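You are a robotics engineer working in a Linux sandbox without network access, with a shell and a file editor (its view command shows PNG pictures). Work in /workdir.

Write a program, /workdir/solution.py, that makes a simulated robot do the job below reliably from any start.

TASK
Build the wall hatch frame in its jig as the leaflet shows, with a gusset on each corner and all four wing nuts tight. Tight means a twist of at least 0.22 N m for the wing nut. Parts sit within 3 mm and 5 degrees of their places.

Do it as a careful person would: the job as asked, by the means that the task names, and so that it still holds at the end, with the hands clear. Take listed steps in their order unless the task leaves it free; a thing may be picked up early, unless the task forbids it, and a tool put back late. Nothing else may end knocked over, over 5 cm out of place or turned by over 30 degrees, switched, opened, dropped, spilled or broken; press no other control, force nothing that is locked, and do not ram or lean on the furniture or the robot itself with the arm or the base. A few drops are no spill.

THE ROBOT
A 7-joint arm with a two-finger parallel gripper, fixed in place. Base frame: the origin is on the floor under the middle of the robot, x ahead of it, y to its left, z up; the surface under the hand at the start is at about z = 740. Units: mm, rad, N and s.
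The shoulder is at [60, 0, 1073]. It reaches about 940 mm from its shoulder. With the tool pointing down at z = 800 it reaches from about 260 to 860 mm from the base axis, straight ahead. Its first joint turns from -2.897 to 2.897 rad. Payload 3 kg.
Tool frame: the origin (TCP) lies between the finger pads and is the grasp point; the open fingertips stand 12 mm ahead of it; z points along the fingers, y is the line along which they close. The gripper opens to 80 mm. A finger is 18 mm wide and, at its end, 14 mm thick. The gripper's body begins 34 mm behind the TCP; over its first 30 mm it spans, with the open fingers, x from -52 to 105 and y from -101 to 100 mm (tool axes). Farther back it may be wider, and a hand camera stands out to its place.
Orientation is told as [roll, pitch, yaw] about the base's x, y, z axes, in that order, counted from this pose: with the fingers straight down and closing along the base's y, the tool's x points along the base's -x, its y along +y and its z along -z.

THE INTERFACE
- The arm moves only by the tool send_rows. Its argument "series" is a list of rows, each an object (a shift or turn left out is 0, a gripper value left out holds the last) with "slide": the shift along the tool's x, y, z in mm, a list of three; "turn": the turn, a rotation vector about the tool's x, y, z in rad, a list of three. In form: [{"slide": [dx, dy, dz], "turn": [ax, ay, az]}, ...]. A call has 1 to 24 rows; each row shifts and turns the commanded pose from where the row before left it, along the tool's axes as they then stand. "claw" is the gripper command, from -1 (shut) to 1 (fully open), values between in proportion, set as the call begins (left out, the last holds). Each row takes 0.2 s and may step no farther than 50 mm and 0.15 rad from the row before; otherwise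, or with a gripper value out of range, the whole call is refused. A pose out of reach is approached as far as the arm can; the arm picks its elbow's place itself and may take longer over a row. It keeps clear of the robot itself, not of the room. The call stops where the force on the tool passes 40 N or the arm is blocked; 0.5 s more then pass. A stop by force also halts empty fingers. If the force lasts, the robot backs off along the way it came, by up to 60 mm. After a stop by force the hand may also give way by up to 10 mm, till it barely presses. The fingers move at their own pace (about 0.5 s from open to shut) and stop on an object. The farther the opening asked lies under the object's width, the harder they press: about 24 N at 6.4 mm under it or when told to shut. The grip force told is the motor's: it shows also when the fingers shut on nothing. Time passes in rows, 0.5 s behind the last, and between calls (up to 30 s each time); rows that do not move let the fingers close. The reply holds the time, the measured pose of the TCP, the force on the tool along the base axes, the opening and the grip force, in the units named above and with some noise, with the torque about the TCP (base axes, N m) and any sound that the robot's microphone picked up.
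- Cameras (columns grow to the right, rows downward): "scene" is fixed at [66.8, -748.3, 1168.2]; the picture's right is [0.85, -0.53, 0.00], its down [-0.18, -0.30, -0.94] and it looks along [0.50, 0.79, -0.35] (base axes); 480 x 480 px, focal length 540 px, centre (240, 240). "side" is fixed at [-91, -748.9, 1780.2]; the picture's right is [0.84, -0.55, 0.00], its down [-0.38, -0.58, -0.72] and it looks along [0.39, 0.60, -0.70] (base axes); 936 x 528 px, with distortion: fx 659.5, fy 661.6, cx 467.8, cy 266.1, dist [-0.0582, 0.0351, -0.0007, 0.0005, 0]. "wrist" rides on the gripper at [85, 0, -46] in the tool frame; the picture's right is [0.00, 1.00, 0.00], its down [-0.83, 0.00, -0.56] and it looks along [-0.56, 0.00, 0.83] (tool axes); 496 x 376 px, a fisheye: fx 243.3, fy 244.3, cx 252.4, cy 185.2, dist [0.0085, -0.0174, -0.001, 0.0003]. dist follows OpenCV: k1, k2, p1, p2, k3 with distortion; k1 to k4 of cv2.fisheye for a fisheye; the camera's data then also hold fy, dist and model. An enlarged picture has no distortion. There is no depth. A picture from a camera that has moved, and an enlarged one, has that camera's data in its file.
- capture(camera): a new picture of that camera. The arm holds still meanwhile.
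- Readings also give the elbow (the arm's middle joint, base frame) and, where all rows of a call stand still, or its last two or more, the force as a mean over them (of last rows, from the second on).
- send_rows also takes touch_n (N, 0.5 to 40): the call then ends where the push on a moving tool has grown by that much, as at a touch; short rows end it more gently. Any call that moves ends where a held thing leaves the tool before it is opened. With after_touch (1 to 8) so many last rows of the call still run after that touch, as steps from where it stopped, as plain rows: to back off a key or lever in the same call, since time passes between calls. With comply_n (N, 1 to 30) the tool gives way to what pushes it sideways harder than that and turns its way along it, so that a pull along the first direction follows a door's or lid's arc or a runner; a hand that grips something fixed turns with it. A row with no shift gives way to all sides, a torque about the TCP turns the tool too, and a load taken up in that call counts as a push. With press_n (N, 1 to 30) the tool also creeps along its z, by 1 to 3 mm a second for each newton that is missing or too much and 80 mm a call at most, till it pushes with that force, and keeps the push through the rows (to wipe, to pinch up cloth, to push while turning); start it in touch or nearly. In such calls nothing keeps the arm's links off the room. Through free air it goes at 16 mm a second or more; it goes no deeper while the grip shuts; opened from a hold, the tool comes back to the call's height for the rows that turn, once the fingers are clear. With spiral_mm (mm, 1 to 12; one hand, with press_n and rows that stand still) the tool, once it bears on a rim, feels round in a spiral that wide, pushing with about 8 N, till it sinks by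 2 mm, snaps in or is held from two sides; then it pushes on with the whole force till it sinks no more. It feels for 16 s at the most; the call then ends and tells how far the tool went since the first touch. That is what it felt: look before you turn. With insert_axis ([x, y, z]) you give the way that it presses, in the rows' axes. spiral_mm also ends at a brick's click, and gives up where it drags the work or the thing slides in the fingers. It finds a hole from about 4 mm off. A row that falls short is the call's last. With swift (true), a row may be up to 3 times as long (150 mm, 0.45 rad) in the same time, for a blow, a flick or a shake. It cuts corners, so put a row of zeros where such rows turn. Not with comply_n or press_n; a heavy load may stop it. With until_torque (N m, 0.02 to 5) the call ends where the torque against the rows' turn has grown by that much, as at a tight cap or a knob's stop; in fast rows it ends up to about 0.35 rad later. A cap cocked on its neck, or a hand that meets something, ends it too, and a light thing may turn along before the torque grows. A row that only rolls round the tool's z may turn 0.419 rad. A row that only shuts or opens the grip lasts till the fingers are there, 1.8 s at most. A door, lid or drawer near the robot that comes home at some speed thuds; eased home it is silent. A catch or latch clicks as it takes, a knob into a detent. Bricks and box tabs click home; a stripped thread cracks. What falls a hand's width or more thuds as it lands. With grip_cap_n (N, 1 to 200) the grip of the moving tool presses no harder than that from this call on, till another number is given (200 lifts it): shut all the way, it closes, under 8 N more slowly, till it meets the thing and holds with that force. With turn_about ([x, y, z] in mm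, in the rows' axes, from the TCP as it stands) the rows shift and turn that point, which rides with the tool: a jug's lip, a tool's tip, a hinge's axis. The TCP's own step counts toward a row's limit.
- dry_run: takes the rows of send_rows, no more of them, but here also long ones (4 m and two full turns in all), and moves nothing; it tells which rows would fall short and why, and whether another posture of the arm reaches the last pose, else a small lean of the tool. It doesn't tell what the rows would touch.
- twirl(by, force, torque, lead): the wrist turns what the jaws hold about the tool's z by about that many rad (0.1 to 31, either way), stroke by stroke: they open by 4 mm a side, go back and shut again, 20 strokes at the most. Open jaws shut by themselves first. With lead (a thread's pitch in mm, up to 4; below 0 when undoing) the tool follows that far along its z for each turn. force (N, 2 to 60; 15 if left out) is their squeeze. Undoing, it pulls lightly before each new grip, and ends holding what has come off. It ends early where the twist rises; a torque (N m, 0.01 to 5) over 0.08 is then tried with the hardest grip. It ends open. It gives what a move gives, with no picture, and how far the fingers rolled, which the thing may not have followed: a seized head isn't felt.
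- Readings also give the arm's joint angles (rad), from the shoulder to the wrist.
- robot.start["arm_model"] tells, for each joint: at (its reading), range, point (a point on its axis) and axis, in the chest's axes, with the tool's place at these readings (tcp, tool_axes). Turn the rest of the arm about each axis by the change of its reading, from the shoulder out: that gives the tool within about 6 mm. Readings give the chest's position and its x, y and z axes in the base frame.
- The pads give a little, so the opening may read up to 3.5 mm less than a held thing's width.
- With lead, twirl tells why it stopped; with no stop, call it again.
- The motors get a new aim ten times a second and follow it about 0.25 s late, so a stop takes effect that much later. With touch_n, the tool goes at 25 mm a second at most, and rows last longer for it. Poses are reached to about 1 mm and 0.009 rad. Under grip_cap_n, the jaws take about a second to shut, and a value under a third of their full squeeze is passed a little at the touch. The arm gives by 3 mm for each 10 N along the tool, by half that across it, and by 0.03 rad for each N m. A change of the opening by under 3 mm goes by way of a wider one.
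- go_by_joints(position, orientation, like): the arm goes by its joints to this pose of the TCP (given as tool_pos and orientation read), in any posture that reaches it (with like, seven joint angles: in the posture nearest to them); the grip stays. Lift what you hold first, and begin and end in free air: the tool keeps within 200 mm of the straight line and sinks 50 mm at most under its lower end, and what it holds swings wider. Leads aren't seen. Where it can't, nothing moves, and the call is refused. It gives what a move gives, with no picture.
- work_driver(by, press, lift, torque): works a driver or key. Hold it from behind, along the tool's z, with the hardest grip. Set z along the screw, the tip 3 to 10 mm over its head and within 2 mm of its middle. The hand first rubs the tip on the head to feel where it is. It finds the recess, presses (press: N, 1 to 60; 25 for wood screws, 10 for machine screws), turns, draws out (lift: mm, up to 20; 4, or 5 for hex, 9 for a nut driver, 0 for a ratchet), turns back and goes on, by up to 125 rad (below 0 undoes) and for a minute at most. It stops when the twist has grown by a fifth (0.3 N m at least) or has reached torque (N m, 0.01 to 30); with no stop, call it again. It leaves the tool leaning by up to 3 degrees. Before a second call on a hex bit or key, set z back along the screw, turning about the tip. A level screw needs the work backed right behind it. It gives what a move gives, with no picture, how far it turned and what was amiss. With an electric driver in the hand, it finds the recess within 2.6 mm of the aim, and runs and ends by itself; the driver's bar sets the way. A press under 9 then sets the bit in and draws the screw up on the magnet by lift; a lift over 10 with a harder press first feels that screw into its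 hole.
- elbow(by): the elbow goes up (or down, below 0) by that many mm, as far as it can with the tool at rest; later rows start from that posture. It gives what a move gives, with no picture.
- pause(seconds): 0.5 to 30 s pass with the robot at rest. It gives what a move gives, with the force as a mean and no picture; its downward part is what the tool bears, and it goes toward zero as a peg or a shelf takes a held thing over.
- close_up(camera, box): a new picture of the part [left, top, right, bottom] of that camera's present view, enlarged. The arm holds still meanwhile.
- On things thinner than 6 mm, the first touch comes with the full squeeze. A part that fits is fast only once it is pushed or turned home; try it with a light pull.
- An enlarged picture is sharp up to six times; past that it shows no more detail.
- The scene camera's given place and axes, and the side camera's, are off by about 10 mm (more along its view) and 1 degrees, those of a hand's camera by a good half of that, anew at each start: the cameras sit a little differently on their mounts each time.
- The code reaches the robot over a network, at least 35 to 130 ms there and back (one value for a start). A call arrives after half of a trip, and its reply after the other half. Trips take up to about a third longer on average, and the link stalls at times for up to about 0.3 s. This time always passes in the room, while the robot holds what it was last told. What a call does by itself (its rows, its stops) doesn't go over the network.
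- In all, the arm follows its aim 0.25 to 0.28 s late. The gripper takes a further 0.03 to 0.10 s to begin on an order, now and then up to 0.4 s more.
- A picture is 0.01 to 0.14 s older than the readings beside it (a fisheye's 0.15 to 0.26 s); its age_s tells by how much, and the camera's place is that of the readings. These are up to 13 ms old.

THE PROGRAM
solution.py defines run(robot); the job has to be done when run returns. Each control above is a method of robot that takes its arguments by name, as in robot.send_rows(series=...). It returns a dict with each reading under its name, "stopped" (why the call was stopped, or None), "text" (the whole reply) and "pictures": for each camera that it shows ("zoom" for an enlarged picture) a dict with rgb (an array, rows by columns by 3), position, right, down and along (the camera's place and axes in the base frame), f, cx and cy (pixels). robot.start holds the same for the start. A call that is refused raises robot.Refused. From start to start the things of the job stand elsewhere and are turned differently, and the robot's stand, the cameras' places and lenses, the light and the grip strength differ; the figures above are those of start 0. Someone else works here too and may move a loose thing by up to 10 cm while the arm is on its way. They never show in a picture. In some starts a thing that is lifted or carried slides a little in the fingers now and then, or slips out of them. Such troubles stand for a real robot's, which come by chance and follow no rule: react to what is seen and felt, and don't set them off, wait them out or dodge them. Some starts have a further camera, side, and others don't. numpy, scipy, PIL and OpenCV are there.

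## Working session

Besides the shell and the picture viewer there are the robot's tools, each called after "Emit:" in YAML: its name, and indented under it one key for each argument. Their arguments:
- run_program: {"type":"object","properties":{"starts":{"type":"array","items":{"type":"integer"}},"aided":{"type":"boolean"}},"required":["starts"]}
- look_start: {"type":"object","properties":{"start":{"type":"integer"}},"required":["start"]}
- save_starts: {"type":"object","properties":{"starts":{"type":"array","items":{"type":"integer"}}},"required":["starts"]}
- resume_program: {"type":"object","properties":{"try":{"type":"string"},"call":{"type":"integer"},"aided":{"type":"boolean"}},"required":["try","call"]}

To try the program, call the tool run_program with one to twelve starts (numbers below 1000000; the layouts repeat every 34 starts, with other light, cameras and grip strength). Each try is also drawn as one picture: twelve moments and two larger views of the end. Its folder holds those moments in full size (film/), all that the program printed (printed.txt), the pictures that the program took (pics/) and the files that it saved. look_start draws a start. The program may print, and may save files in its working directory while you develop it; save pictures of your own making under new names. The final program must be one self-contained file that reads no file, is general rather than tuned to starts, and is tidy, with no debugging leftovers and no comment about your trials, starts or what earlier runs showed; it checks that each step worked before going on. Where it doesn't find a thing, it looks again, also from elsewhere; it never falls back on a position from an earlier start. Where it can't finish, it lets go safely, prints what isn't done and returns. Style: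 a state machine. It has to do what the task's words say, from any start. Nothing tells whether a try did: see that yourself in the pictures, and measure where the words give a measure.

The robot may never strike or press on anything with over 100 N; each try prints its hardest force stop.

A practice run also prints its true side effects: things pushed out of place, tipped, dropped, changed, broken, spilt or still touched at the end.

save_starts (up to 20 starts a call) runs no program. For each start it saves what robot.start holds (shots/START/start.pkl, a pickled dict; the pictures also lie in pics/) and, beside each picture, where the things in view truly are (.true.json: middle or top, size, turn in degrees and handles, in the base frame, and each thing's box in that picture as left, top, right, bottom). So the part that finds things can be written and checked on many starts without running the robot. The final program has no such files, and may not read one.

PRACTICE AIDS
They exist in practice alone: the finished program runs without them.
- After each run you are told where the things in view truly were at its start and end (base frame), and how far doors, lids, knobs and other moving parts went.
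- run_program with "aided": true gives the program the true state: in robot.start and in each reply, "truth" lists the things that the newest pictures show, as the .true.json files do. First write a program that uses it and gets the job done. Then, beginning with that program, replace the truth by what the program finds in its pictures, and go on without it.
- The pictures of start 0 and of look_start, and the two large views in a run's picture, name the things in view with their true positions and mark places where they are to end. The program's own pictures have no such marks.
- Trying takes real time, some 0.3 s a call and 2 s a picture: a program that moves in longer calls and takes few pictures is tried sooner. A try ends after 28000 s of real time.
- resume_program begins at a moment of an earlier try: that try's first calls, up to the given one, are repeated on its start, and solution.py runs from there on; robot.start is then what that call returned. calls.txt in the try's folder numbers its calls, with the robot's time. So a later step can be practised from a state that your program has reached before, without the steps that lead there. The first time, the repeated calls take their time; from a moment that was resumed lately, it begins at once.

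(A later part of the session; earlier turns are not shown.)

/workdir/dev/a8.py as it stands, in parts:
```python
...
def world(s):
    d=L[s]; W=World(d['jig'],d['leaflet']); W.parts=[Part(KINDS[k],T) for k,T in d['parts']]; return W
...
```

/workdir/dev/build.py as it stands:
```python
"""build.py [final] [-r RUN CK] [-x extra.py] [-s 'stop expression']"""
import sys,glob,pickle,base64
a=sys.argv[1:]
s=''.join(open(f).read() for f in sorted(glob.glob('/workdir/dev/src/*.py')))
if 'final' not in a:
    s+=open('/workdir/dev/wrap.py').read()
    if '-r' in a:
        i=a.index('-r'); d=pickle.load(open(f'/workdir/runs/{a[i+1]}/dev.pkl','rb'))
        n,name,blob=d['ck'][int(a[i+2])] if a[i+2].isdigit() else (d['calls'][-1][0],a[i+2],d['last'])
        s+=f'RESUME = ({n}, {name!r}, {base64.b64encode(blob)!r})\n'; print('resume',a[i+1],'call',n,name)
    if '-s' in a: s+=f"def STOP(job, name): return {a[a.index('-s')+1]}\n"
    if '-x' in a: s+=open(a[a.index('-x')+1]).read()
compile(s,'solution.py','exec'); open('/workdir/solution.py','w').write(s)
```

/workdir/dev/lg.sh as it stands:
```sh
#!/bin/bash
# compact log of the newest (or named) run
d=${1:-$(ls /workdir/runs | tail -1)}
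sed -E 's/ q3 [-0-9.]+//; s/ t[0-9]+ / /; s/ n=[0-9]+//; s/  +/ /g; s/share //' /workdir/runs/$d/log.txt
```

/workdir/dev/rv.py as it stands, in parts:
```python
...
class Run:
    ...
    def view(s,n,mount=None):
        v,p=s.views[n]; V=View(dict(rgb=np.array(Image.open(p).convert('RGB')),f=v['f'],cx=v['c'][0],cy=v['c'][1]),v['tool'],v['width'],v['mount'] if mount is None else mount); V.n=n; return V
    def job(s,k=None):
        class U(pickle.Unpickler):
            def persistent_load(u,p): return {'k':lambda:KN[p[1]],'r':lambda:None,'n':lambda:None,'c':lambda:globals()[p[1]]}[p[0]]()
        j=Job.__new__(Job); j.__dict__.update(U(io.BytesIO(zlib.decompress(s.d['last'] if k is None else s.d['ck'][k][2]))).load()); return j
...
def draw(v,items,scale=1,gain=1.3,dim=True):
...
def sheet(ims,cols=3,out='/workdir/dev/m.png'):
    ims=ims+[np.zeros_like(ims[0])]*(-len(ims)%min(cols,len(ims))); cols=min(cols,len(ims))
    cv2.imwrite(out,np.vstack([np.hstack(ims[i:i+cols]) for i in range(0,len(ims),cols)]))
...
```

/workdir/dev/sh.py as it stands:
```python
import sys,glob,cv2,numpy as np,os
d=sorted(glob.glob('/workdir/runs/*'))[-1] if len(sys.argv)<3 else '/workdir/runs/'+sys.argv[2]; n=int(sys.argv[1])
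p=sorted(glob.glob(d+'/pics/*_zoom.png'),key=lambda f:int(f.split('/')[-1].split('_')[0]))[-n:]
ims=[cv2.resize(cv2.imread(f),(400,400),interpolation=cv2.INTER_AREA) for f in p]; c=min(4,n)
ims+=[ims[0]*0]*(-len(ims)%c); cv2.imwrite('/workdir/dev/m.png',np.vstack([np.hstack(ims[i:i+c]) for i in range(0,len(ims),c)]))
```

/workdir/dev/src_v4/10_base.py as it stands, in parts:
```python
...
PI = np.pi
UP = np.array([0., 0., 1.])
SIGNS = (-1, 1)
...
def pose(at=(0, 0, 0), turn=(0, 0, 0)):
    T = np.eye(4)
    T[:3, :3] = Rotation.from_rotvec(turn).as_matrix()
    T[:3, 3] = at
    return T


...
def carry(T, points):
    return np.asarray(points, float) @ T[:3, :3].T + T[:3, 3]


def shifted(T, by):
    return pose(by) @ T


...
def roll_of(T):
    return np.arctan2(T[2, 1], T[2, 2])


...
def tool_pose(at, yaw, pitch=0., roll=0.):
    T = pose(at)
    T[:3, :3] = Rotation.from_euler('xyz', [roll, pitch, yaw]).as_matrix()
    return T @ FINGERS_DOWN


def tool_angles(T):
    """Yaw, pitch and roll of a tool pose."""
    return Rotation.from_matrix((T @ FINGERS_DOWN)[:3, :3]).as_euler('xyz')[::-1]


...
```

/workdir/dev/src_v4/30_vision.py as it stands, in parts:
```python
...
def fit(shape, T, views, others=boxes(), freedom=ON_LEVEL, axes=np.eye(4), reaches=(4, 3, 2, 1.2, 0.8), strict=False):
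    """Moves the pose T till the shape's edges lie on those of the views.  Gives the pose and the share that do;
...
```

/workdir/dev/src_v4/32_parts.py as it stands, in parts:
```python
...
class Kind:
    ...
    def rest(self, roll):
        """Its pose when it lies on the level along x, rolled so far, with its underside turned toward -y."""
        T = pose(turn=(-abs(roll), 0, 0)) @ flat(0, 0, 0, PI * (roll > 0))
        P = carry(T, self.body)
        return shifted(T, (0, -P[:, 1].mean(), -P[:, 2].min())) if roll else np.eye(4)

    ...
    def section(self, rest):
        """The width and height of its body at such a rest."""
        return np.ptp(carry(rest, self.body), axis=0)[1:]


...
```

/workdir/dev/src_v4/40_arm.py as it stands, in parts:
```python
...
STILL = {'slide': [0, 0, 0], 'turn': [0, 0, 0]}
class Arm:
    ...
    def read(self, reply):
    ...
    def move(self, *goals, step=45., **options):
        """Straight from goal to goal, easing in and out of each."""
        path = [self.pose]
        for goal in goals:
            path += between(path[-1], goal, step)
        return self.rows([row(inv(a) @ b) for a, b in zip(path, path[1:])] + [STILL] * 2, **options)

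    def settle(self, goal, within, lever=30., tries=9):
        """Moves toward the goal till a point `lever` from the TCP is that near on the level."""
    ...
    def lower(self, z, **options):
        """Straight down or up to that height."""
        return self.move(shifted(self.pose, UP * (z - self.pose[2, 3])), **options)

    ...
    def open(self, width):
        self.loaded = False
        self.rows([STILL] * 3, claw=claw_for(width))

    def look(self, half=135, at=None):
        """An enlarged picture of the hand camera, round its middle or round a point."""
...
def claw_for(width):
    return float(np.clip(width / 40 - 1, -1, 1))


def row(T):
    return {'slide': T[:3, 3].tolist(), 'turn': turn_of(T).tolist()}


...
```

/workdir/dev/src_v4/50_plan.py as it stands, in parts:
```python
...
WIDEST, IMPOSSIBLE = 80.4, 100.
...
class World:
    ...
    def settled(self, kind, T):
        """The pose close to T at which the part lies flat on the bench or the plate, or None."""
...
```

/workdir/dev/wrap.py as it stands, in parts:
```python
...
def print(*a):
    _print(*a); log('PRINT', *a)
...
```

Emit:
resume_program:
  try: "026_start16"
  call: 96

```text
start 16: the program ran to its end; ended at 246 s after 11 calls; force stops 0; side effects: none; picture: runs/032_start16/film.png
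truly, at the start (base frame, mm): notched rail middle [572.0, 306.0, 768.0], turned -1.0 degrees; drilled end stud middle [631.0, 393.0, 759.0], turned 0.0 degrees; grooved inner stud middle [735.0, -217.0, 759.0], turned -173.0 degrees; notched rail middle [576.0, 346.0, 768.0], turned -1.0 degrees; drilled end stud middle [663.0, 466.0, 759.0], turned -15.0 degrees; grooved inner stud middle [677.0, -105.0, 759.0], turned -148.0 degrees; short blocking piece middle [496.0, -151.0, 753.0], turned 83.0 degrees; short blocking piece middle [394.0, -282.0, 753.0], turned 130.0 degrees; short blocking piece middle [794.0, -298.0, 753.0], turned -162.0 degrees; short blocking piece middle [524.0, -277.0, 753.0], turned 179.0 degrees; short blocking piece middle [688.0, -287.0, 753.0], turned 11.0 degrees; corner gusset middle [391.0, 241.0, 746.0], turned 166.0 degrees; corner gusset middle [417.0, 150.0, 746.0], turned -34.0 degrees; corner gusset middle [431.0, 63.0, 746.0], turned 100.0 degrees; corner gusset middle [398.0, -93.0, 746.0], turned 162.0 degrees; wing nut middle [455.0, 408.0, 749.0], turned 151.0 degrees
truly, at the end (base frame, mm): notched rail middle [571.0, 96.0, 761.0], turned 91.0 degrees; drilled end stud middle [631.0, 393.0, 759.0], turned 0.0 degrees; grooved inner stud middle [735.0, -217.0, 759.0], turned -173.0 degrees; notched rail middle [575.0, 349.0, 768.0], turned 0.0 degrees; drilled end stud middle [663.0, 466.0, 759.0], turned -15.0 degrees; grooved inner stud middle [677.0, -105.0, 759.0], turned -148.0 degrees; short blocking piece middle [496.0, -151.0, 753.0], turned 83.0 degrees; short blocking piece middle [394.0, -282.0, 753.0], turned 130.0 degrees; short blocking piece middle [794.0, -298.0, 753.0], turned -162.0 degrees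; short blocking piece middle [524.0, -277.0, 753.0], turned 179.0 degrees; short blocking piece middle [688.0, -287.0, 753.0], turned 11.0 degrees; corner gusset middle [391.0, 241.0, 746.0], turned 166.0 degrees; corner gusset middle [417.0, 150.0, 746.0], turned -34.0 degrees; corner gusset middle [431.0, 63.0, 746.0], turned 100.0 degrees; corner gusset middle [398.0, -93.0, 746.0], turned 162.0 degrees; wing nut middle [455.0, 408.0, 749.0], turned 151.0 degrees
calls 107 real 20
```

```bash
cd /workdir/dev; ./lg.sh | cut -c1-170; python3 sh.py 3
```

```text
 97 touch_n=4 [-2.3 -28.0 39.6] o[-.002 -.007 -3.132] F[-.3 -.0 -.2] M[-.01 .01 .01] w80.0 
 98 [-1.1 -29.3 38.3] o[.003 .000 -3.132] F[.1 .1 -.0] M[.05 .01 -.01] w80.0 
 99 [-1.1 -29.3 38.3] o[.003 .000 -3.132] F[-.1 .1 .1] M[.01 -.01 .01] w80.0 
 100 touch_n=2.5 [-1.6 -28.2 31.4] o[.002 .000 -3.132] F[.4 .3 .4] M[.03 -.03 .02] w80.0 row 7: TOUCH 
 101 press_n=9 [-1.6 -27.7 30.9] o[-.011 -.002 -3.133] F[-2.4 -.1 8.0] M[-.02 -.33 -.03] w79.5 
 103 press_n=9 [-2.0 -7.4 12.3] o[.000 .000 -3.133] F[-.1 .5 8.2] M[-.02 .27 .01] w79.7 
 105 [-1.8 .0 12.2] o[.000 .000 -3.133] F[-1.9 -.1 3.9] M[-.01 .06 .01] w79.7 
 106 [-1.6 -.2 72.3] o[.004 .000 -3.133] F[-.4 -.2 -.1] M[-.01 -.02 -.02] w80.2 
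```

View /workdir/dev/m.png

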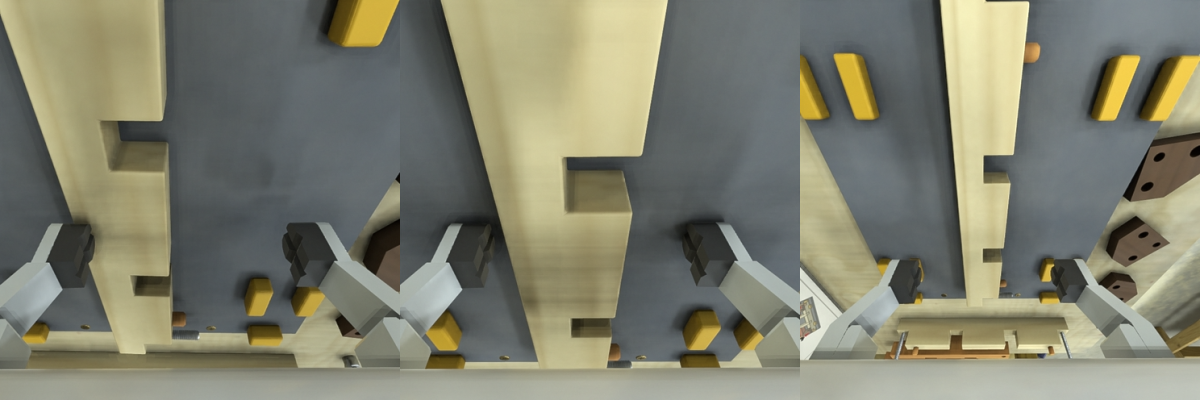

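```bash
cd /workdir/dev; python3 - <<'E'
import cv2,glob,numpy as np
p=sorted(glob.glob('/workdir/runs/031_start16/pics/*_zoom.png'),key=lambda f:int(f.split('/')[-1].split('_')[0]))[-6:]
o=[]
for f in p[:3]:
    im=cv2.imread(f); h=im.shape[0]; c=im[int(.45*h):int(.85*h),int(.0*h):int(.4*h)]
    o.append(cv2.resize((255*(c/255)**.6).astype(np.uint8),(560,560),interpolation=cv2.INTER_CUBIC))
print(im.shape); cv2.imwrite('m.png',np.hstack(o))
E
```

```text
(496, 496, 3)
```

View /workdir/dev/m.png

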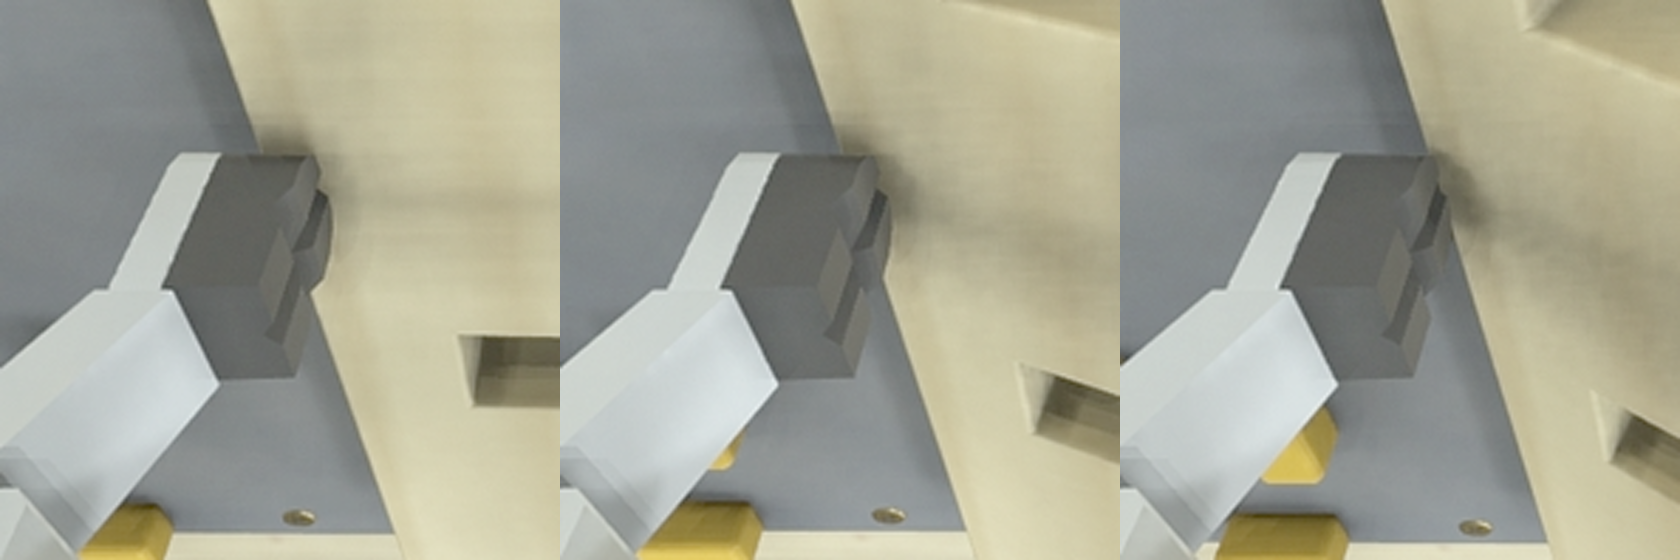

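```bash
cd /workdir/dev; cat > f2.py <<'E'
from rv import *
R=Run(sys.argv[1] if len(sys.argv)>1 else sorted(glob.glob('/workdir/runs/*'))[-1].split('/')[-1]); j=R.job(); part=j.plan.part; kind=part.kind
T=j.world.settled(kind,part.pose); side=kind.rest(np.round(roll_of(T)/(PI/2))*PI/2); width,height=kind.section(side); F=T@inv(side); ims=[]
for n in R.views:
    v=R.view(n); best=[]
    for a in np.arange(0,1.6,.12):
      for dy in (-6,0,6):
        e=pose((0,-width/2,0)); U=F@pose((0,dy,0))@e@pose(turn=(a,0,0))@inv(e)@side
        best.append(fit(kind.shape,U,[v],freedom=np.array([2,5,.5,.3,.003,.03]),axes=F))
    U,s=max(best,key=second); L=inv(F)@U@inv(side); piv=carry(L,(0,-width/2,0))
    tips=carry(inv(F)@v.tool,[(0,s_*v.width/2,12) for s_ in SIGNS]); tip=tips[tips[:,1].argmin()]; c=carry(inv(L),tip)
    print(n,'share %.2f theta %.0f'%(s,np.degrees(roll_of(L))),'pivot',(piv[1:]+(width/2,0)).round(1),'tip',(tip[1:]+(width/2,0)).round(1),'on part',(c[1:]+(width/2,-height)).round(1))
    ims.append(draw(v,[(kind.shape,U)]))
sheet([cv2.resize(i,(400,400)) for i in ims[:8]],4)
E
export OMP_NUM_THREADS=1 OPENBLAS_NUM_THREADS=1; for r in 030 031 032; do python3 f2.py ${r}_start16; done
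```

```text
100 share 0.87 theta 0 pivot [-0.3  0.3] tip [ 2.3 19.2] on part [ 2.7 -0.1]
102 share 0.81 theta 20 pivot [-0.1 -0.3] tip [-3.5 18.7] on part [3.3 0.1]
104 share 0.89 theta 1 pivot [-4.4 -0.4] tip [-8.2 13.4] on part [-3.5 -5.1]
106 share 0.91 theta 0 pivot [-4.9 -0.1] tip [-13.3   0.4] on part [ -8.4 -18.5]
108 share 0.94 theta 0 pivot [-4.9 -0.2] tip [-16.5   0.3] on part [-11.7 -18.5]
110 share 0.94 theta 0 pivot [-4.8 -0.3] tip [-16.8   0.2] on part [-12.  -18.4]
113 share 0.86 theta 0 pivot [-4.7 -0.2] tip [-20.5  66.4] on part [-15.4  47.7]
101 share 0.73 theta 0 pivot [0.1 0.2] tip [ 6.  19.2] on part [ 6.1 -0. ]
103 share 0.85 theta 18 pivot [-0.2 -1.4] tip [-0.9 19.4] on part [5.9 1. ]
105 share 0.85 theta 26 pivot [-0.4 -1.5] tip [-7.4 17.3] on part [2.1 0.9]
107 share 0.89 theta 0 pivot [-6.3 -0.1] tip [-11.9   8.2] on part [ -5.6 -10.7]
109 share 0.93 theta 0 pivot [-6.1 -0.2] tip [-16.9   0.3] on part [-10.8 -18.4]
112 share 0.87 theta 1 pivot [-5.8 -0.5] tip [-23.9  62. ] on part [-16.8  43.9]
102 share 0.71 theta 1 pivot [0.  0.1] tip [ 6.4 19.3] on part [6.7 0.2]
104 share 0.95 theta 0 pivot [-0.9 -0.2] tip [-13.9   0.3] on part [-13.  -18.4]
107 share 0.88 theta 1 pivot [-0.4 -0.5] tip [-21.3  60.1] on part [-19.5  42.1]
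```

```bash
cd /workdir/dev; cat > x4.py <<'E'
def TIP(job, inside, pre, n, split=99, end=1.3):
    arm, part = job.arm, job.plan.part
    T = job.world.settled(part.kind, part.pose); kind = part.kind; roll = roll_of(T)
    side = kind.rest(np.round(roll / (PI / 2)) * PI / 2); width, height = kind.section(side)
    F = T @ inv(side)
    flip = PI * (abs(tool_angles(inv(F) @ arm.pose)[0]) > 1.5)
    arc = [F @ tool_pose((0, -width / 2 + inside * np.cos(a) - height * np.sin(a) + WIDEST / 2, height * np.cos(a) + inside * np.sin(a) + 12), flip) for a in np.linspace(0, end, n + 1)]
    over = shifted(arc[0], 8 * UP)
    arm.move(over, step=10, touch_n=4); arm.settle(over, 0.7)
    arm.lower(over[2, 3] - 9, step=2, touch_n=2.5)
    arm.lower(arm.pose[2, 3] - pre)
    arm.look(135, arm.pose[:3, 3])
    rows = [row(inv(a) @ b) for a, b in zip(arc, arc[1:])]
    for i in range(0, n, split):
        arm.rows(rows[i:i + split] + [STILL] * 2)
        arm.look(135, arm.pose[:3, 3])
    arm.move(shifted(arm.pose, F[:3, :3] @ (0, -8, 3)))
    arm.move(shifted(arm.pose, 60 * UP), step=15)
    arm.look(170, arm.pose[:3, 3])
def TEST(job):
    TIP(job, 6, 2.5, 16, 2)
E
python3 build.py -r 026_start16 16 -x x4.py
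```

```text
resume 026_start16 call 96 tip_up
```

Emit:
resume_program:
  try: "026_start16"
  call: 96

```text
start 16: the program ran to its end; ended at 251 s after 23 calls; force stops 0; side effects: none; picture: runs/033_start16/film.png
truly, at the start (base frame, mm): notched rail middle [572.0, 306.0, 768.0], turned -1.0 degrees; drilled end stud middle [631.0, 393.0, 759.0], turned 0.0 degrees; grooved inner stud middle [735.0, -217.0, 759.0], turned -173.0 degrees; notched rail middle [576.0, 346.0, 768.0], turned -1.0 degrees; drilled end stud middle [663.0, 466.0, 759.0], turned -15.0 degrees; grooved inner stud middle [677.0, -105.0, 759.0], turned -148.0 degrees; short blocking piece middle [496.0, -151.0, 753.0], turned 83.0 degrees; short blocking piece middle [394.0, -282.0, 753.0], turned 130.0 degrees; short blocking piece middle [794.0, -298.0, 753.0], turned -162.0 degrees; short blocking piece middle [524.0, -277.0, 753.0], turned 179.0 degrees; short blocking piece middle [688.0, -287.0, 753.0], turned 11.0 degrees; corner gusset middle [391.0, 241.0, 746.0], turned 166.0 degrees; corner gusset middle [417.0, 150.0, 746.0], turned -34.0 degrees; corner gusset middle [431.0, 63.0, 746.0], turned 100.0 degrees; corner gusset middle [398.0, -93.0, 746.0], turned 162.0 degrees; wing nut middle [455.0, 408.0, 749.0], turned 151.0 degrees
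truly, at the end (base frame, mm): notched rail middle [579.0, 97.0, 761.0], turned 90.0 degrees; drilled end stud middle [631.0, 393.0, 759.0], turned 0.0 degrees; grooved inner stud middle [735.0, -217.0, 759.0], turned -173.0 degrees; notched rail middle [575.0, 349.0, 768.0], turned 0.0 degrees; drilled end stud middle [663.0, 466.0, 759.0], turned -15.0 degrees; grooved inner stud middle [677.0, -105.0, 759.0], turned -148.0 degrees; short blocking piece middle [496.0, -151.0, 753.0], turned 83.0 degrees; short blocking piece middle [394.0, -282.0, 753.0], turned 130.0 degrees; short blocking piece middle [794.0, -298.0, 753.0], turned -162.0 degrees; short blocking piece middle [524.0, -277.0, 753.0], turned 179.0 degrees; short blocking piece middle [688.0, -287.0, 753.0], turned 11.0 degrees; corner gusset middle [391.0, 241.0, 746.0], turned 166.0 degrees; corner gusset middle [417.0, 150.0, 746.0], turned -34.0 degrees; corner gusset middle [431.0, 63.0, 746.0], turned 100.0 degrees; corner gusset middle [398.0, -93.0, 746.0], turned 162.0 degrees; wing nut middle [455.0, 408.0, 749.0], turned 151.0 degrees
calls 119 real 29
```

```bash
cd /workdir/dev; export OMP_NUM_THREADS=1 OPENBLAS_NUM_THREADS=1; ./lg.sh | cut -c1-170; python3 f2.py
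```

```text
 97 touch_n=4 [-1.5 -27.2 39.7] o[-.003 -.007 -3.134] F[-.3 -.0 -.2] M[-.01 .01 .01] w80.0 
 98 touch_n=2.5 [-1.9 -27.1 31.1] o[-.003 -.007 -3.134] F[-.2 -.2 1.5] M[-.04 .01 -.01] w80.0 row 6: TOUCH 
 99 [-2.1 -27.4 30.7] o[-.009 -.007 -3.136] F[.5 -1.3 3.9] M[-.06 -.16 -.03] w80.0 
 101 [-2.4 -24.2 31.1] o[-.008 -.007 -3.134] F[-.7 -.6 4.9] M[-.03 -.17 -.01] w79.8 
 103 [-2.4 -20.9 31.4] o[-.003 -.005 -3.134] F[-.3 .3 4.4] M[-.03 -.16 -.02] w79.9 
 105 [-2.6 -17.4 31.0] o[-.002 -.005 -3.134] F[.4 -.4 3.2] M[-.02 -.15 -.02] w80.0 
 107 [-2.5 -14.6 29.7] o[-.003 -.005 -3.133] F[.8 .7 3.5] M[-.02 -.19 .01] w80.1 
 109 [-2.5 -12.1 28.1] o[-.002 -.005 -3.133] F[1.2 .4 2.2] M[-.03 -.10 .04] w80.1 
 111 [-2.3 -9.6 25.2] o[.003 -.005 -3.134] F[-.1 .2 .1] M[.02 .01 -.03] w80.0 
 113 [-2.7 -6.8 23.1] o[.003 -.005 -3.134] F[.0 .2 .1] M[-.01 -.05 .03] w80.0 
 115 [-2.8 -5.0 20.8] o[.001 -.005 -3.134] F[.1 -.1 -.0] M[.00 .02 -.04] w80.0 
 117 [-2.9 3.0 23.9] o[.003 -.005 -3.134] F[-.1 -.3 -.1] M[-.03 -.01 -.04] w80.0 
 118 [-2.7 3.1 83.7] o[.003 -.005 -3.134] F[.0 -.0 -.1] M[-.02 .03 .03] w80.0 
100 share 0.80 theta -1 pivot [0.2 0.6] tip [ 5.9 19.1] on part [ 5.4 -0.4]
102 share 0.68 theta 6 pivot [-0.1  0.6] tip [ 2.8 19.4] on part [ 4.7 -0.6]
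104 share 0.84 theta 18 pivot [-0.2 -1.3] tip [-0.5 19.5] on part [6.1 0.9]
106 share 0.85 theta 25 pivot [-0.4 -1.2] tip [-4.  19.1] on part [5.4 0.8]
108 share 0.86 theta 35 pivot [ 0.1 -0.6] tip [-6.9 17.8] on part [4.8 0.1]
110 share 0.90 theta 45 pivot [ 0.8 -0.9] tip [-9.4 16.2] on part [5.  0.2]
112 share 0.90 theta 0 pivot [-8.3 -0.2] tip [-11.8  13.1] on part [-3.4 -5.7]
114 share 0.89 theta 0 pivot [-8.3 -0.2] tip [-14.6  11. ] on part [-6.3 -7.8]
116 share 0.92 theta 0 pivot [-8.1 -0.3] tip [-16.4   8.8] on part [-8.2 -9.9]
119 share 0.86 theta 1 pivot [-8.  -0.3] tip [-24.5  71.6] on part [-15.5  53.1]
```

```bash
cd /workdir/dev; cat > x4.py <<'E'
def TIP(job, inside, pre, grow, n, split=99, end=1.35):
    arm, part = job.arm, job.plan.part
    T = job.world.settled(part.kind, part.pose); kind = part.kind; roll = roll_of(T)
    side = kind.rest(np.round(roll / (PI / 2)) * PI / 2); width, height = kind.section(side)
    F = T @ inv(side)
    flip = PI * (abs(tool_angles(inv(F) @ arm.pose)[0]) > 1.5)
    arc = [F @ tool_pose((0, -width / 2 + inside * np.cos(a) - (height - grow * a) * np.sin(a) + WIDEST / 2, (height - grow * a) * np.cos(a) + inside * np.sin(a) + 12), flip) for a in np.linspace(0, end, n + 1)]
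    over = shifted(arc[0], 8 * UP)
    arm.move(over, step=10, touch_n=4); arm.settle(over, 0.7)
    arm.lower(over[2, 3] - 9, step=2, touch_n=2.5)
    arm.lower(arm.pose[2, 3] - pre)
    arm.look(135, arm.pose[:3, 3])
    rows = [row(inv(a) @ b) for a, b in zip(arc, arc[1:])]
    for i in range(0, n, split):
        arm.rows(rows[i:i + split] + [STILL] * 2)
        arm.look(135, arm.pose[:3, 3])
    arm.move(shifted(arm.pose, F[:3, :3] @ (0, -8, 3)))
    arm.move(shifted(arm.pose, 60 * UP), step=15)
    arm.look(170, arm.pose[:3, 3])
def TEST(job):
    TIP(job, 5.5, 2.5, 4, 16, 4)
E
python3 build.py -r 026_start16 16 -x x4.py
```

```text
resume 026_start16 call 96 tip_up
```

Emit:
resume_program:
  try: "026_start16"
  call: 96

```text
start 16: the program ran to its end; ended at 247 s after 16 calls; force stops 0; side effects: none; picture: runs/034_start16/film.png
truly, at the start (base frame, mm): notched rail middle [572.0, 306.0, 768.0], turned -1.0 degrees; drilled end stud middle [631.0, 393.0, 759.0], turned 0.0 degrees; grooved inner stud middle [735.0, -217.0, 759.0], turned -173.0 degrees; notched rail middle [576.0, 346.0, 768.0], turned -1.0 degrees; drilled end stud middle [663.0, 466.0, 759.0], turned -15.0 degrees; grooved inner stud middle [677.0, -105.0, 759.0], turned -148.0 degrees; short blocking piece middle [496.0, -151.0, 753.0], turned 83.0 degrees; short blocking piece middle [394.0, -282.0, 753.0], turned 130.0 degrees; short blocking piece middle [794.0, -298.0, 753.0], turned -162.0 degrees; short blocking piece middle [524.0, -277.0, 753.0], turned 179.0 degrees; short blocking piece middle [688.0, -287.0, 753.0], turned 11.0 degrees; corner gusset middle [391.0, 241.0, 746.0], turned 166.0 degrees; corner gusset middle [417.0,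 150.0, 746.0], turned -34.0 degrees; corner gusset middle [431.0, 63.0, 746.0], turned 100.0 degrees; corner gusset middle [398.0, -93.0, 746.0], turned 162.0 degrees; wing nut middle [455.0, 408.0, 749.0], turned 151.0 degrees
truly, at the end (base frame, mm): notched rail middle [574.0, 96.0, 761.0], turned 90.0 degrees; drilled end stud middle [631.0, 393.0, 759.0], turned 0.0 degrees; grooved inner stud middle [735.0, -217.0, 759.0], turned -173.0 degrees; notched rail middle [575.0, 349.0, 768.0], turned 0.0 degrees; drilled end stud middle [663.0, 466.0, 759.0], turned -15.0 degrees; grooved inner stud middle [677.0, -105.0, 759.0], turned -148.0 degrees; short blocking piece middle [496.0, -151.0, 753.0], turned 83.0 degrees; short blocking piece middle [394.0, -282.0, 753.0], turned 130.0 degrees; short blocking piece middle [794.0, -298.0, 753.0], turned -162.0 degrees; short blocking piece middle [524.0, -277.0, 753.0], turned 179.0 degrees; short blocking piece middle [688.0, -287.0, 753.0], turned 11.0 degrees; corner gusset middle [391.0, 241.0, 746.0], turned 166.0 degrees; corner gusset middle [417.0, 150.0, 746.0], turned -34.0 degrees; corner gusset middle [431.0, 63.0, 746.0], turned 100.0 degrees; corner gusset middle [398.0, -93.0, 746.0], turned 162.0 degrees; wing nut middle [455.0, 408.0, 749.0], turned 151.0 degrees
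calls 112 real 16
```

```bash
cd /workdir/dev; export OMP_NUM_THREADS=1 OPENBLAS_NUM_THREADS=1; ./lg.sh | cut -c1-170; python3 f2.py
```

```text
 97 touch_n=4 [-2.0 -26.7 39.3] o[-.002 -.007 -3.132] F[-.3 .0 -.1] M[-.01 .01 .01] w80.0 
 98 [-1.2 -27.5 39.0] o[.003 .000 -3.132] F[.1 .1 -.0] M[.05 .01 -.01] w80.0 
 99 touch_n=2.5 [-.9 -27.5 31.3] o[.003 .000 -3.132] F[-.2 .4 .5] M[.01 -.03 .01] w80.0 row 6: TOUCH 
 100 [-1.5 -26.5 31.0] o[-.003 .000 -3.134] F[-.4 -1.2 4.0] M[-.02 -.16 -.03] w79.8 
 102 [-1.6 -20.0 31.1] o[-.007 .000 -3.133] F[.1 .4 5.4] M[-.01 -.20 -.01] w80.0 
 104 [-1.8 -14.8 29.5] o[-.009 .000 -3.133] F[2.1 .1 5.8] M[-.02 -.27 .02] w80.1 
 106 [-1.4 -12.1 22.7] o[.004 .000 -3.133] F[-.1 -.3 -.2] M[-.02 -.01 -.02] w80.0 
 108 [-1.1 -10.3 18.1] o[.004 .000 -3.133] F[-.3 .2 .1] M[.03 -.03 -.01] w80.0 
 110 [-2.0 -2.3 20.9] o[.004 .000 -3.133] F[-.0 .2 .1] M[.02 .01 -.03] w80.0 
 111 [-1.7 -1.6 80.8] o[.004 .000 -3.133] F[-.1 -.1 -.0] M[.01 -.02 .00] w80.0 
101 share 0.84 theta -1 pivot [-0.1  0.4] tip [ 5.2 19.1] on part [ 5.  -0.3]
103 share 0.83 theta 21 pivot [ 0.1 -0.4] tip [-1.5 19.4] on part [5.5 0.1]
105 share 0.88 theta 37 pivot [ 0.3 -0.7] tip [-6.8 17.9] on part [5.5 0.1]
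107 share 0.89 theta 1 pivot [-3.3 -0.4] tip [-9.3 10.5] on part [-5.9 -8. ]
109 share 0.92 theta 0 pivot [-3.  -0.3] tip [-11.    5.9] on part [ -8.  -12.7]
112 share 0.86 theta 0 pivot [-2.9 -0.2] tip [-19.8  68.6] on part [-16.3  50. ]
```

```bash
cd /workdir/dev; python3 - <<'E'
s=open('x4.py').read()
s=s.replace('''    for i in range(0, n, split):
        arm.rows(rows[i:i + split] + [STILL] * 2)''','''    arm.rows(rows[:14] + [STILL] * 2)
    for i in range(14, n - 4, split):
        arm.rows(rows[i:i + split] + [STILL] * 2)''').replace('TIP(job, 5.5, 2.5, 4, 16, 4)','TIP(job, 5.5, 2.5, 3, 32, 1)')
open('x4.py','w').write(s)
E
python3 build.py -r 026_start16 16 -x x4.py
```

```text
resume 026_start16 call 96 tip_up
```

Emit:
resume_program:
  try: "026_start16"
  call: 96

```text
start 16: the program ran to its end; ended at 262 s after 37 calls; force stops 0; side effects: none; picture: runs/035_start16/film.png
truly, at the start (base frame, mm): notched rail middle [572.0, 306.0, 768.0], turned -1.0 degrees; drilled end stud middle [631.0, 393.0, 759.0], turned 0.0 degrees; grooved inner stud middle [735.0, -217.0, 759.0], turned -173.0 degrees; notched rail middle [576.0, 346.0, 768.0], turned -1.0 degrees; drilled end stud middle [663.0, 466.0, 759.0], turned -15.0 degrees; grooved inner stud middle [677.0, -105.0, 759.0], turned -148.0 degrees; short blocking piece middle [496.0, -151.0, 753.0], turned 83.0 degrees; short blocking piece middle [394.0, -282.0, 753.0], turned 130.0 degrees; short blocking piece middle [794.0, -298.0, 753.0], turned -162.0 degrees; short blocking piece middle [524.0, -277.0, 753.0], turned 179.0 degrees; short blocking piece middle [688.0, -287.0, 753.0], turned 11.0 degrees; corner gusset middle [391.0, 241.0, 746.0],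 turned 166.0 degrees; corner gusset middle [417.0, 150.0, 746.0], turned -34.0 degrees; corner gusset middle [431.0, 63.0, 746.0], turned 100.0 degrees; corner gusset middle [398.0, -93.0, 746.0], turned 162.0 degrees; wing nut middle [455.0, 408.0, 749.0], turned 151.0 degrees
truly, at the end (base frame, mm): notched rail middle [572.0, 96.0, 761.0], turned 91.0 degrees; drilled end stud middle [631.0, 393.0, 759.0], turned 0.0 degrees; grooved inner stud middle [735.0, -217.0, 759.0], turned -173.0 degrees; notched rail middle [575.0, 349.0, 768.0], turned 0.0 degrees; drilled end stud middle [663.0, 466.0, 759.0], turned -15.0 degrees; grooved inner stud middle [677.0, -105.0, 759.0], turned -148.0 degrees; short blocking piece middle [496.0, -151.0, 753.0], turned 83.0 degrees; short blocking piece middle [394.0, -282.0, 753.0], turned 130.0 degrees; short blocking piece middle [794.0, -298.0, 753.0], turned -162.0 degrees; short blocking piece middle [524.0, -277.0, 753.0], turned 179.0 degrees; short blocking piece middle [688.0, -287.0, 753.0], turned 11.0 degrees; corner gusset middle [391.0, 241.0, 746.0], turned 166.0 degrees; corner gusset middle [417.0, 150.0, 746.0], turned -34.0 degrees; corner gusset middle [431.0, 63.0, 746.0], turned 100.0 degrees; corner gusset middle [398.0, -93.0, 746.0], turned 162.0 degrees; wing nut middle [455.0, 408.0, 749.0], turned 151.0 degrees
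calls 133 real 37
```

```bash
cd /workdir/dev; export OMP_NUM_THREADS=1 OPENBLAS_NUM_THREADS=1; ./lg.sh | cut -c1-170; python3 f2.py
```

```text
 97 touch_n=4 [-2.0 -26.7 39.3] o[-.002 -.007 -3.132] F[-.3 .0 -.1] M[-.01 .01 .01] w80.0 
 98 [-1.2 -27.5 39.0] o[.003 .000 -3.132] F[.1 .1 -.0] M[.05 .01 -.01] w80.0 
 99 touch_n=2.5 [-.9 -27.5 31.3] o[.003 .000 -3.132] F[-.2 .4 .5] M[.01 -.03 .01] w80.0 row 6: TOUCH 
 100 [-1.5 -26.5 31.0] o[-.003 .000 -3.134] F[-.4 -1.2 4.0] M[-.02 -.16 -.03] w79.8 
 102 [-1.4 -15.4 29.9] o[-.007 .000 -3.133] F[1.6 .8 4.9] M[-.01 -.21 .01] w80.1 
 103 [-1.5 -14.5 29.4] o[-.007 .000 -3.133] F[1.7 .6 5.2] M[.02 -.24 .03] w80.1 
 105 [-1.4 -14.2 29.1] o[-.007 .000 -3.133] F[2.1 .4 5.4] M[.02 -.25 -.01] w80.1 
 107 [-1.1 -15.0 26.1] o[.002 .000 -3.133] F[1.0 .0 2.2] M[.02 -.06 .01] w80.0 
 109 [-1.7 -14.6 24.9] o[.003 .000 -3.133] F[-.2 -.1 .3] M[-.03 -.02 -.03] w80.0 
 111 [-1.4 -13.7 25.1] o[.003 .000 -3.133] F[.1 -.3 -.3] M[-.03 .02 .01] w80.0 
 113 [-1.4 -13.7 25.1] o[.003 .000 -3.133] F[-.2 .0 -.0] M[.02 .02 -.01] w80.0 
 115 [-2.2 -13.0 24.3] o[.003 .000 -3.133] F[.3 -.2 .2] M[.03 .02 -.02] w80.0 
 117 [-1.5 -12.5 24.2] o[.003 .000 -3.133] F[.1 -.2 -.1] M[.00 .03 .01] w80.0 
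 119 [-1.4 -12.4 23.2] o[.003 .000 -3.133] F[.5 -.2 .2] M[.00 -.01 -.02] w80.0 
 121 [-1.6 -10.9 22.1] o[.003 .000 -3.133] F[.0 -.2 -.1] M[.00 -.01 .00] w80.0 
 123 [-1.6 -10.9 22.1] o[.003 .000 -3.133] F[.1 -.4 -.0] M[.05 .03 .01] w80.0 
 125 [-1.6 -10.8 22.1] o[.003 .000 -3.133] F[.0 .1 .2] M[-.03 .02 -.03] w80.0 
 127 [-1.2 -10.0 21.3] o[.003 .000 -3.133] F[.1 .1 .2] M[-.03 -.02 -.01] w80.0 
 129 [-2.0 -9.5 20.4] o[.003 .000 -3.133] F[.0 .2 -.3] M[.00 .00 -.05] w80.0 
 131 [-1.8 -1.6 23.7] o[.003 .000 -3.133] F[.2 .1 .2] M[-.05 -.01 -.01] w80.0 
 132 [-1.3 -1.7 83.4] o[.003 .000 -3.133] F[-.0 .1 .0] M[-.02 -.01 .02] w80.0 
101 share 0.84 theta -1 pivot [-0.1  0.4] tip [ 5.2 19.1] on part [ 5.  -0.3]
104 share 0.88 theta 37 pivot [ 0.1 -0.8] tip [-7.  17.7] on part [5.3 0.1]
106 share 0.88 theta 38 pivot [ 0.3 -1. ] tip [-7.3 17.4] on part [5.4 0.2]
108 share 0.91 theta 45 pivot [ 5.9 -0.9] tip [-6.4 14. ] on part [1.9 0.2]
110 share 0.89 theta 0 pivot [-1.6 -0.3] tip [-6.8 12.8] on part [-5.2 -5.9]
112 share 0.89 theta 0 pivot [-1.5 -0.3] tip [-7.7 13. ] on part [-6.1 -5.7]
114 share 0.89 theta 0 pivot [-1.5 -0.3] tip [-7.7 13. ] on part [-6.1 -5.7]
116 share 0.89 theta 0 pivot [-1.7 -0.1] tip [-8.4 12.2] on part [-6.6 -6.6]
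118 share 0.90 theta 0 pivot [-1.4 -0.2] tip [-8.9 12.1] on part [-7.4 -6.7]
120 share 0.90 theta 0 pivot [-1.4 -0.3] tip [-9.  11.1] on part [-7.5 -7.6]
122 share 0.94 theta 1 pivot [-1.4 -0.4] tip [-10.5  10. ] on part [-8.9 -8.5]
124 share 0.94 theta 1 pivot [-1.5 -0.5] tip [-10.5  10. ] on part [-8.9 -8.5]
126 share 0.93 theta 1 pivot [-1.6 -0.4] tip [-10.6  10. ] on part [-8.9 -8.5]
128 share 0.92 theta 0 pivot [-1.6 -0.2] tip [-11.4   9.2] on part [-9.7 -9.6]
130 share 0.95 theta 1 pivot [-1.5 -0.2] tip [-11.9   8.3] on part [-10.3 -10.4]
133 share 0.88 theta 0 pivot [-1.4 -0.2] tip [-19.7  71.3] on part [-17.8  52.6]
```

```bash
cd /workdir/dev; cat > x4.py <<'E'
def TIP(job, inside, pre, hand, split=99):
    arm, part = job.arm, job.plan.part
    T = job.world.settled(part.kind, part.pose); kind = part.kind; roll = roll_of(T)
    side = kind.rest(np.round(roll / (PI / 2)) * PI / 2); width, height = kind.section(side)
    F = T @ inv(side)
    flip = PI * (abs(tool_angles(inv(F) @ arm.pose)[0]) > 1.5)
    w = np.hypot(width - inside, height) + 2.5
    rho = np.arcsin(15 / (w + 14)); e = np.exp(-1j * rho)
    near, far = inside + 1j * height, width + 0j
    tips = [near * np.exp(1j * a) for a in np.linspace(0, hand, 8)]
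    k = ((far - near) * np.exp(1j * (hand + rho))).imag
    tips += [far * np.exp(1j * a) - e * (w + 1j * k) for a in np.linspace(hand + .1, 1.4, 8)]
    arc = [F @ pose((0, c.real - width / 2, c.imag), (-rho, 0, 0)) @ tool_pose((0, w / 2, 12), flip) for c in tips]
    over = shifted(arc[0], 8 * UP)
    arm.move(shifted(over, 20 * UP), claw=claw_for(w))
    arm.move(over, step=10, touch_n=4); arm.settle(over, 0.7)
    arm.lower(over[2, 3] - 9, step=2, touch_n=2.5)
    arm.lower(arm.pose[2, 3] - pre)
    arm.look(135, arm.pose[:3, 3])
    rows = [row(inv(a) @ b) for a, b in zip(arc, arc[1:])]
    for i in range(0, len(rows), split):
        arm.rows(rows[i:i + split] + [STILL] * 2)
        arm.look(135, arm.pose[:3, 3])
    arm.move(shifted(arm.pose, 60 * UP), step=15)
    arm.look(170, arm.pose[:3, 3])
def TEST(job):
    TIP(job, 5, 2.5, 0.6, 3)
E
python3 build.py -r 026_start16 16 -x x4.py
```

```text
resume 026_start16 call 96 tip_up
```

Emit:
resume_program:
  try: "026_start16"
  call: 96

```text
start 16: the program ran to its end; ended at 248 s after 18 calls; force stops 0; side effects: none; picture: runs/036_start16/film.png
truly, at the start (base frame, mm): notched rail middle [572.0, 306.0, 768.0], turned -1.0 degrees; drilled end stud middle [631.0, 393.0, 759.0], turned 0.0 degrees; grooved inner stud middle [735.0, -217.0, 759.0], turned -173.0 degrees; notched rail middle [576.0, 346.0, 768.0], turned -1.0 degrees; drilled end stud middle [663.0, 466.0, 759.0], turned -15.0 degrees; grooved inner stud middle [677.0, -105.0, 759.0], turned -148.0 degrees; short blocking piece middle [496.0, -151.0, 753.0], turned 83.0 degrees; short blocking piece middle [394.0, -282.0, 753.0], turned 130.0 degrees; short blocking piece middle [794.0, -298.0, 753.0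], turned -162.0 degrees; short blocking piece middle [524.0, -277.0, 753.0], turned 179.0 degrees; short blocking piece middle [688.0, -287.0, 753.0], turned 11.0 degrees; corner gusset middle [391.0, 241.0, 746.0], turned 166.0 degrees; corner gusset middle [417.0, 150.0, 746.0], turned -34.0 degrees; corner gusset middle [431.0, 63.0, 746.0], turned 100.0 degrees; corner gusset middle [398.0, -93.0, 746.0], turned 162.0 degrees; wing nut middle [455.0, 408.0, 749.0], turned 151.0 degrees
truly, at the end (base frame, mm): notched rail middle [609.0, 97.0, 761.0], turned 90.0 degrees; drilled end stud middle [631.0, 393.0, 759.0], turned 0.0 degrees; grooved inner stud middle [735.0, -217.0, 759.0], turned -173.0 degrees; notched rail middle [575.0, 349.0, 768.0], turned 0.0 degrees; drilled end stud middle [663.0, 466.0, 759.0], turned -15.0 degrees; grooved inner stud middle [677.0, -105.0, 759.0], turned -148.0 degrees; short blocking piece middle [496.0, -151.0, 753.0], turned 83.0 degrees; short blocking piece middle [394.0, -282.0, 753.0], turned 130.0 degrees; short blocking piece middle [794.0, -298.0, 753.0], turned -162.0 degrees; short blocking piece middle [524.0, -277.0, 753.0], turned 179.0 degrees; short blocking piece middle [688.0, -287.0, 753.0], turned 11.0 degrees; corner gusset middle [391.0, 241.0, 746.0], turned 166.0 degrees; corner gusset middle [417.0, 150.0, 746.0], turned -34.0 degrees; corner gusset middle [431.0, 63.0, 746.0], turned 100.0 degrees; corner gusset middle [398.0, -93.0, 746.0], turned 162.0 degrees; wing nut middle [455.0, 408.0, 749.0], turned 151.0 degrees
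calls 114 real 31
```

```bash
cd /workdir/dev; export OMP_NUM_THREADS=1 OPENBLAS_NUM_THREADS=1; ./lg.sh | cut -c1-170; python3 f2.py
```

```text
 97 claw=0.014 [-1.3 -9.2 53.4] o[-.276 -.007 -3.131] F[-.2 .0 -.1] M[-.01 .01 .01] w40.9 
 98 touch_n=4 [-2.6 -9.2 31.5] o[-.281 -.001 -3.131] F[.1 .0 .5] M[.01 -.01 -.06] w40.9 
 99 [-1.2 -9.6 33.5] o[-.276 .005 -3.139] F[-.3 .3 .3] M[.02 .01 .01] w40.9 
 100 touch_n=2.5 [-.8 -8.8 25.6] o[-.276 .005 -3.139] F[-.3 .4 .2] M[.00 .00 .01] w40.9 row 7: TOUCH 
 101 [-.8 -8.7 25.3] o[-.281 .005 -3.140] F[-1.3 -.4 3.8] M[.02 -.10 -.01] w40.9 
 103 [-1.1 -3.7 25.3] o[-.281 .005 -3.141] F[-.2 -.3 3.8] M[-.02 -.12 -.03] w41.3 
 105 [-1.0 1.5 24.0] o[-.279 .005 -3.139] F[.5 .3 2.8] M[.02 -.08 -.01] w41.3 
 107 [-.5 12.2 28.7] o[-.275 .005 -3.139] F[-.5 -.0 -.1] M[-.02 .00 .01] w40.8 
 109 [-1.0 20.8 35.7] o[-.275 .005 -3.139] F[-.7 -.2 -.5] M[.00 .02 -.02] w40.8 
 111 [-1.3 32.7 39.6] o[-.275 .005 -3.139] F[-.2 -.1 -.1] M[-.01 -.01 .01] w40.8 
 113 [-.9 32.7 99.4] o[-.275 .005 -3.139] F[.3 .2 -.1] M[.00 .00 .01] w40.8 
102 share 0.90 theta -0 pivot [-0.1  0.3] tip [ 4.3 19.4] on part [4.3 0.1]
104 share 0.82 theta 14 pivot [-0.5 -0.1] tip [-0.9 19.5] on part [4.3 0.1]
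106 share 0.81 theta 30 pivot [-0.  -0.7] tip [-6.1 18.2] on part [4.1 0.4]
108 share 0.80 theta 27 pivot [-8.9 -0.4] tip [-16.5  22.7] on part [4. 5.]
110 share 0.51 theta 79 pivot [-2.7  0.4] tip [-25.1  29.7] on part [24.5  8.5]
112 share 0.48 theta 95 pivot [-5.8  0.9] tip [-37.   33.6] on part [35.2  9.3]
114 share 0.36 theta 91 pivot [-0.1  0.4] tip [-37.   93.4] on part [93.8 15.8]
```

View /workdir/dev/m.png

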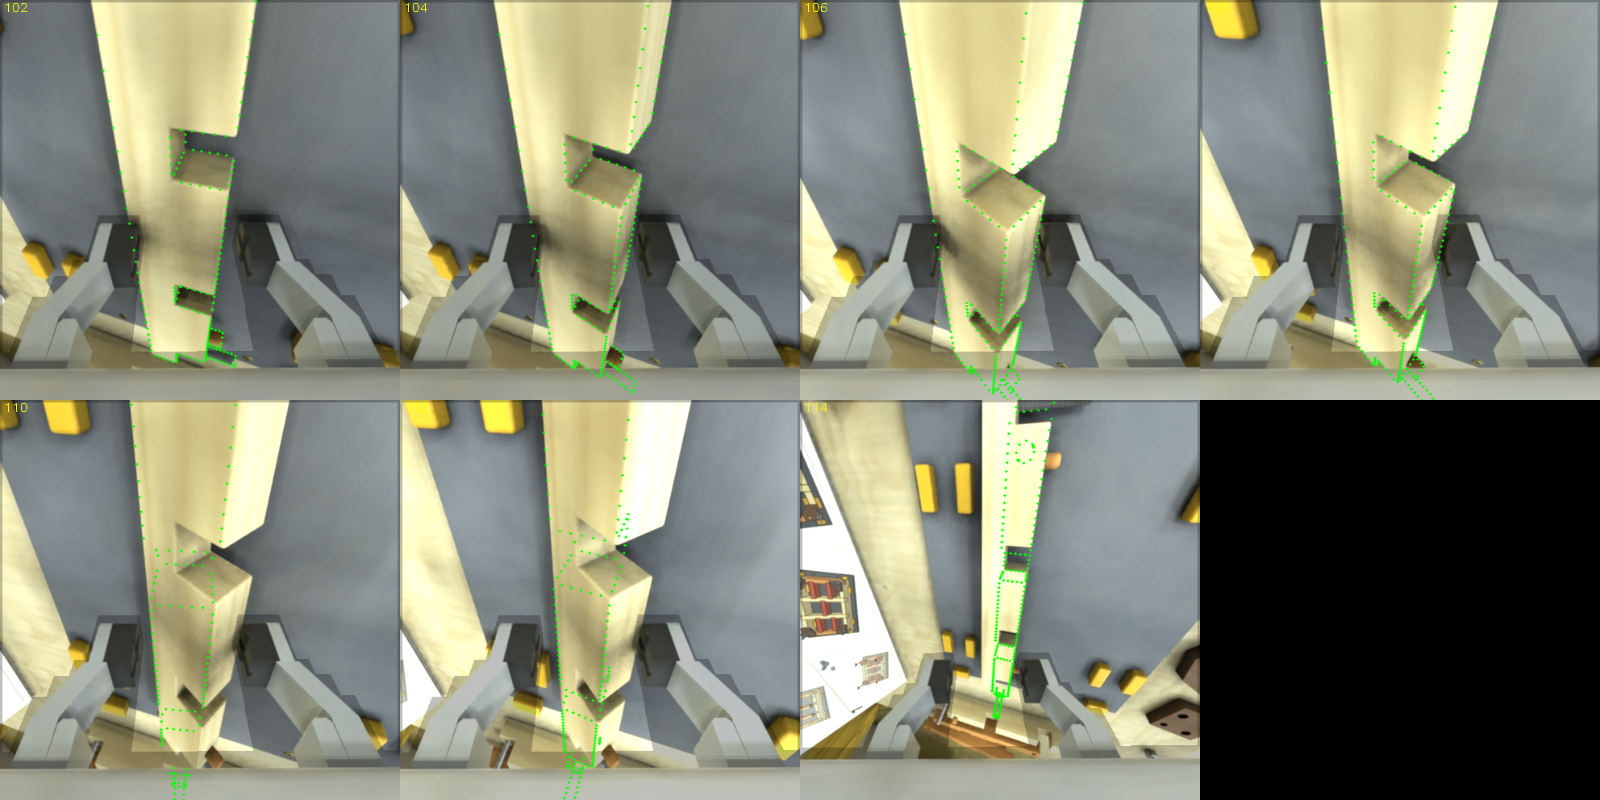

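```bash
cd /workdir/dev; python3 - <<'E'
s=open('x4.py').read()
s=s.replace("tips += [far * np.exp(1j * a) - e * (w + 1j * k) for a in np.linspace(hand + .1, 1.4, 8)]","tips += [tips[-1] + width * f * (-0.95 + 0.8j) for f in np.linspace(.1, 1, 11)]").replace('TIP(job, 5, 2.5, 0.6, 3)','TIP(job, 5, 2.5, 0.65, 3)').replace('height) + 2.5','height) + 2')
open('x4.py','w').write(s)
s=open('f2.py').read().replace('for dy in (-6,0,6)','for dy in (-24,-18,-12,-6,0,6)'); open('f2.py','w').write(s)
E
python3 build.py -r 026_start16 16 -x x4.py
```

```text
resume 026_start16 call 96 tip_up
```

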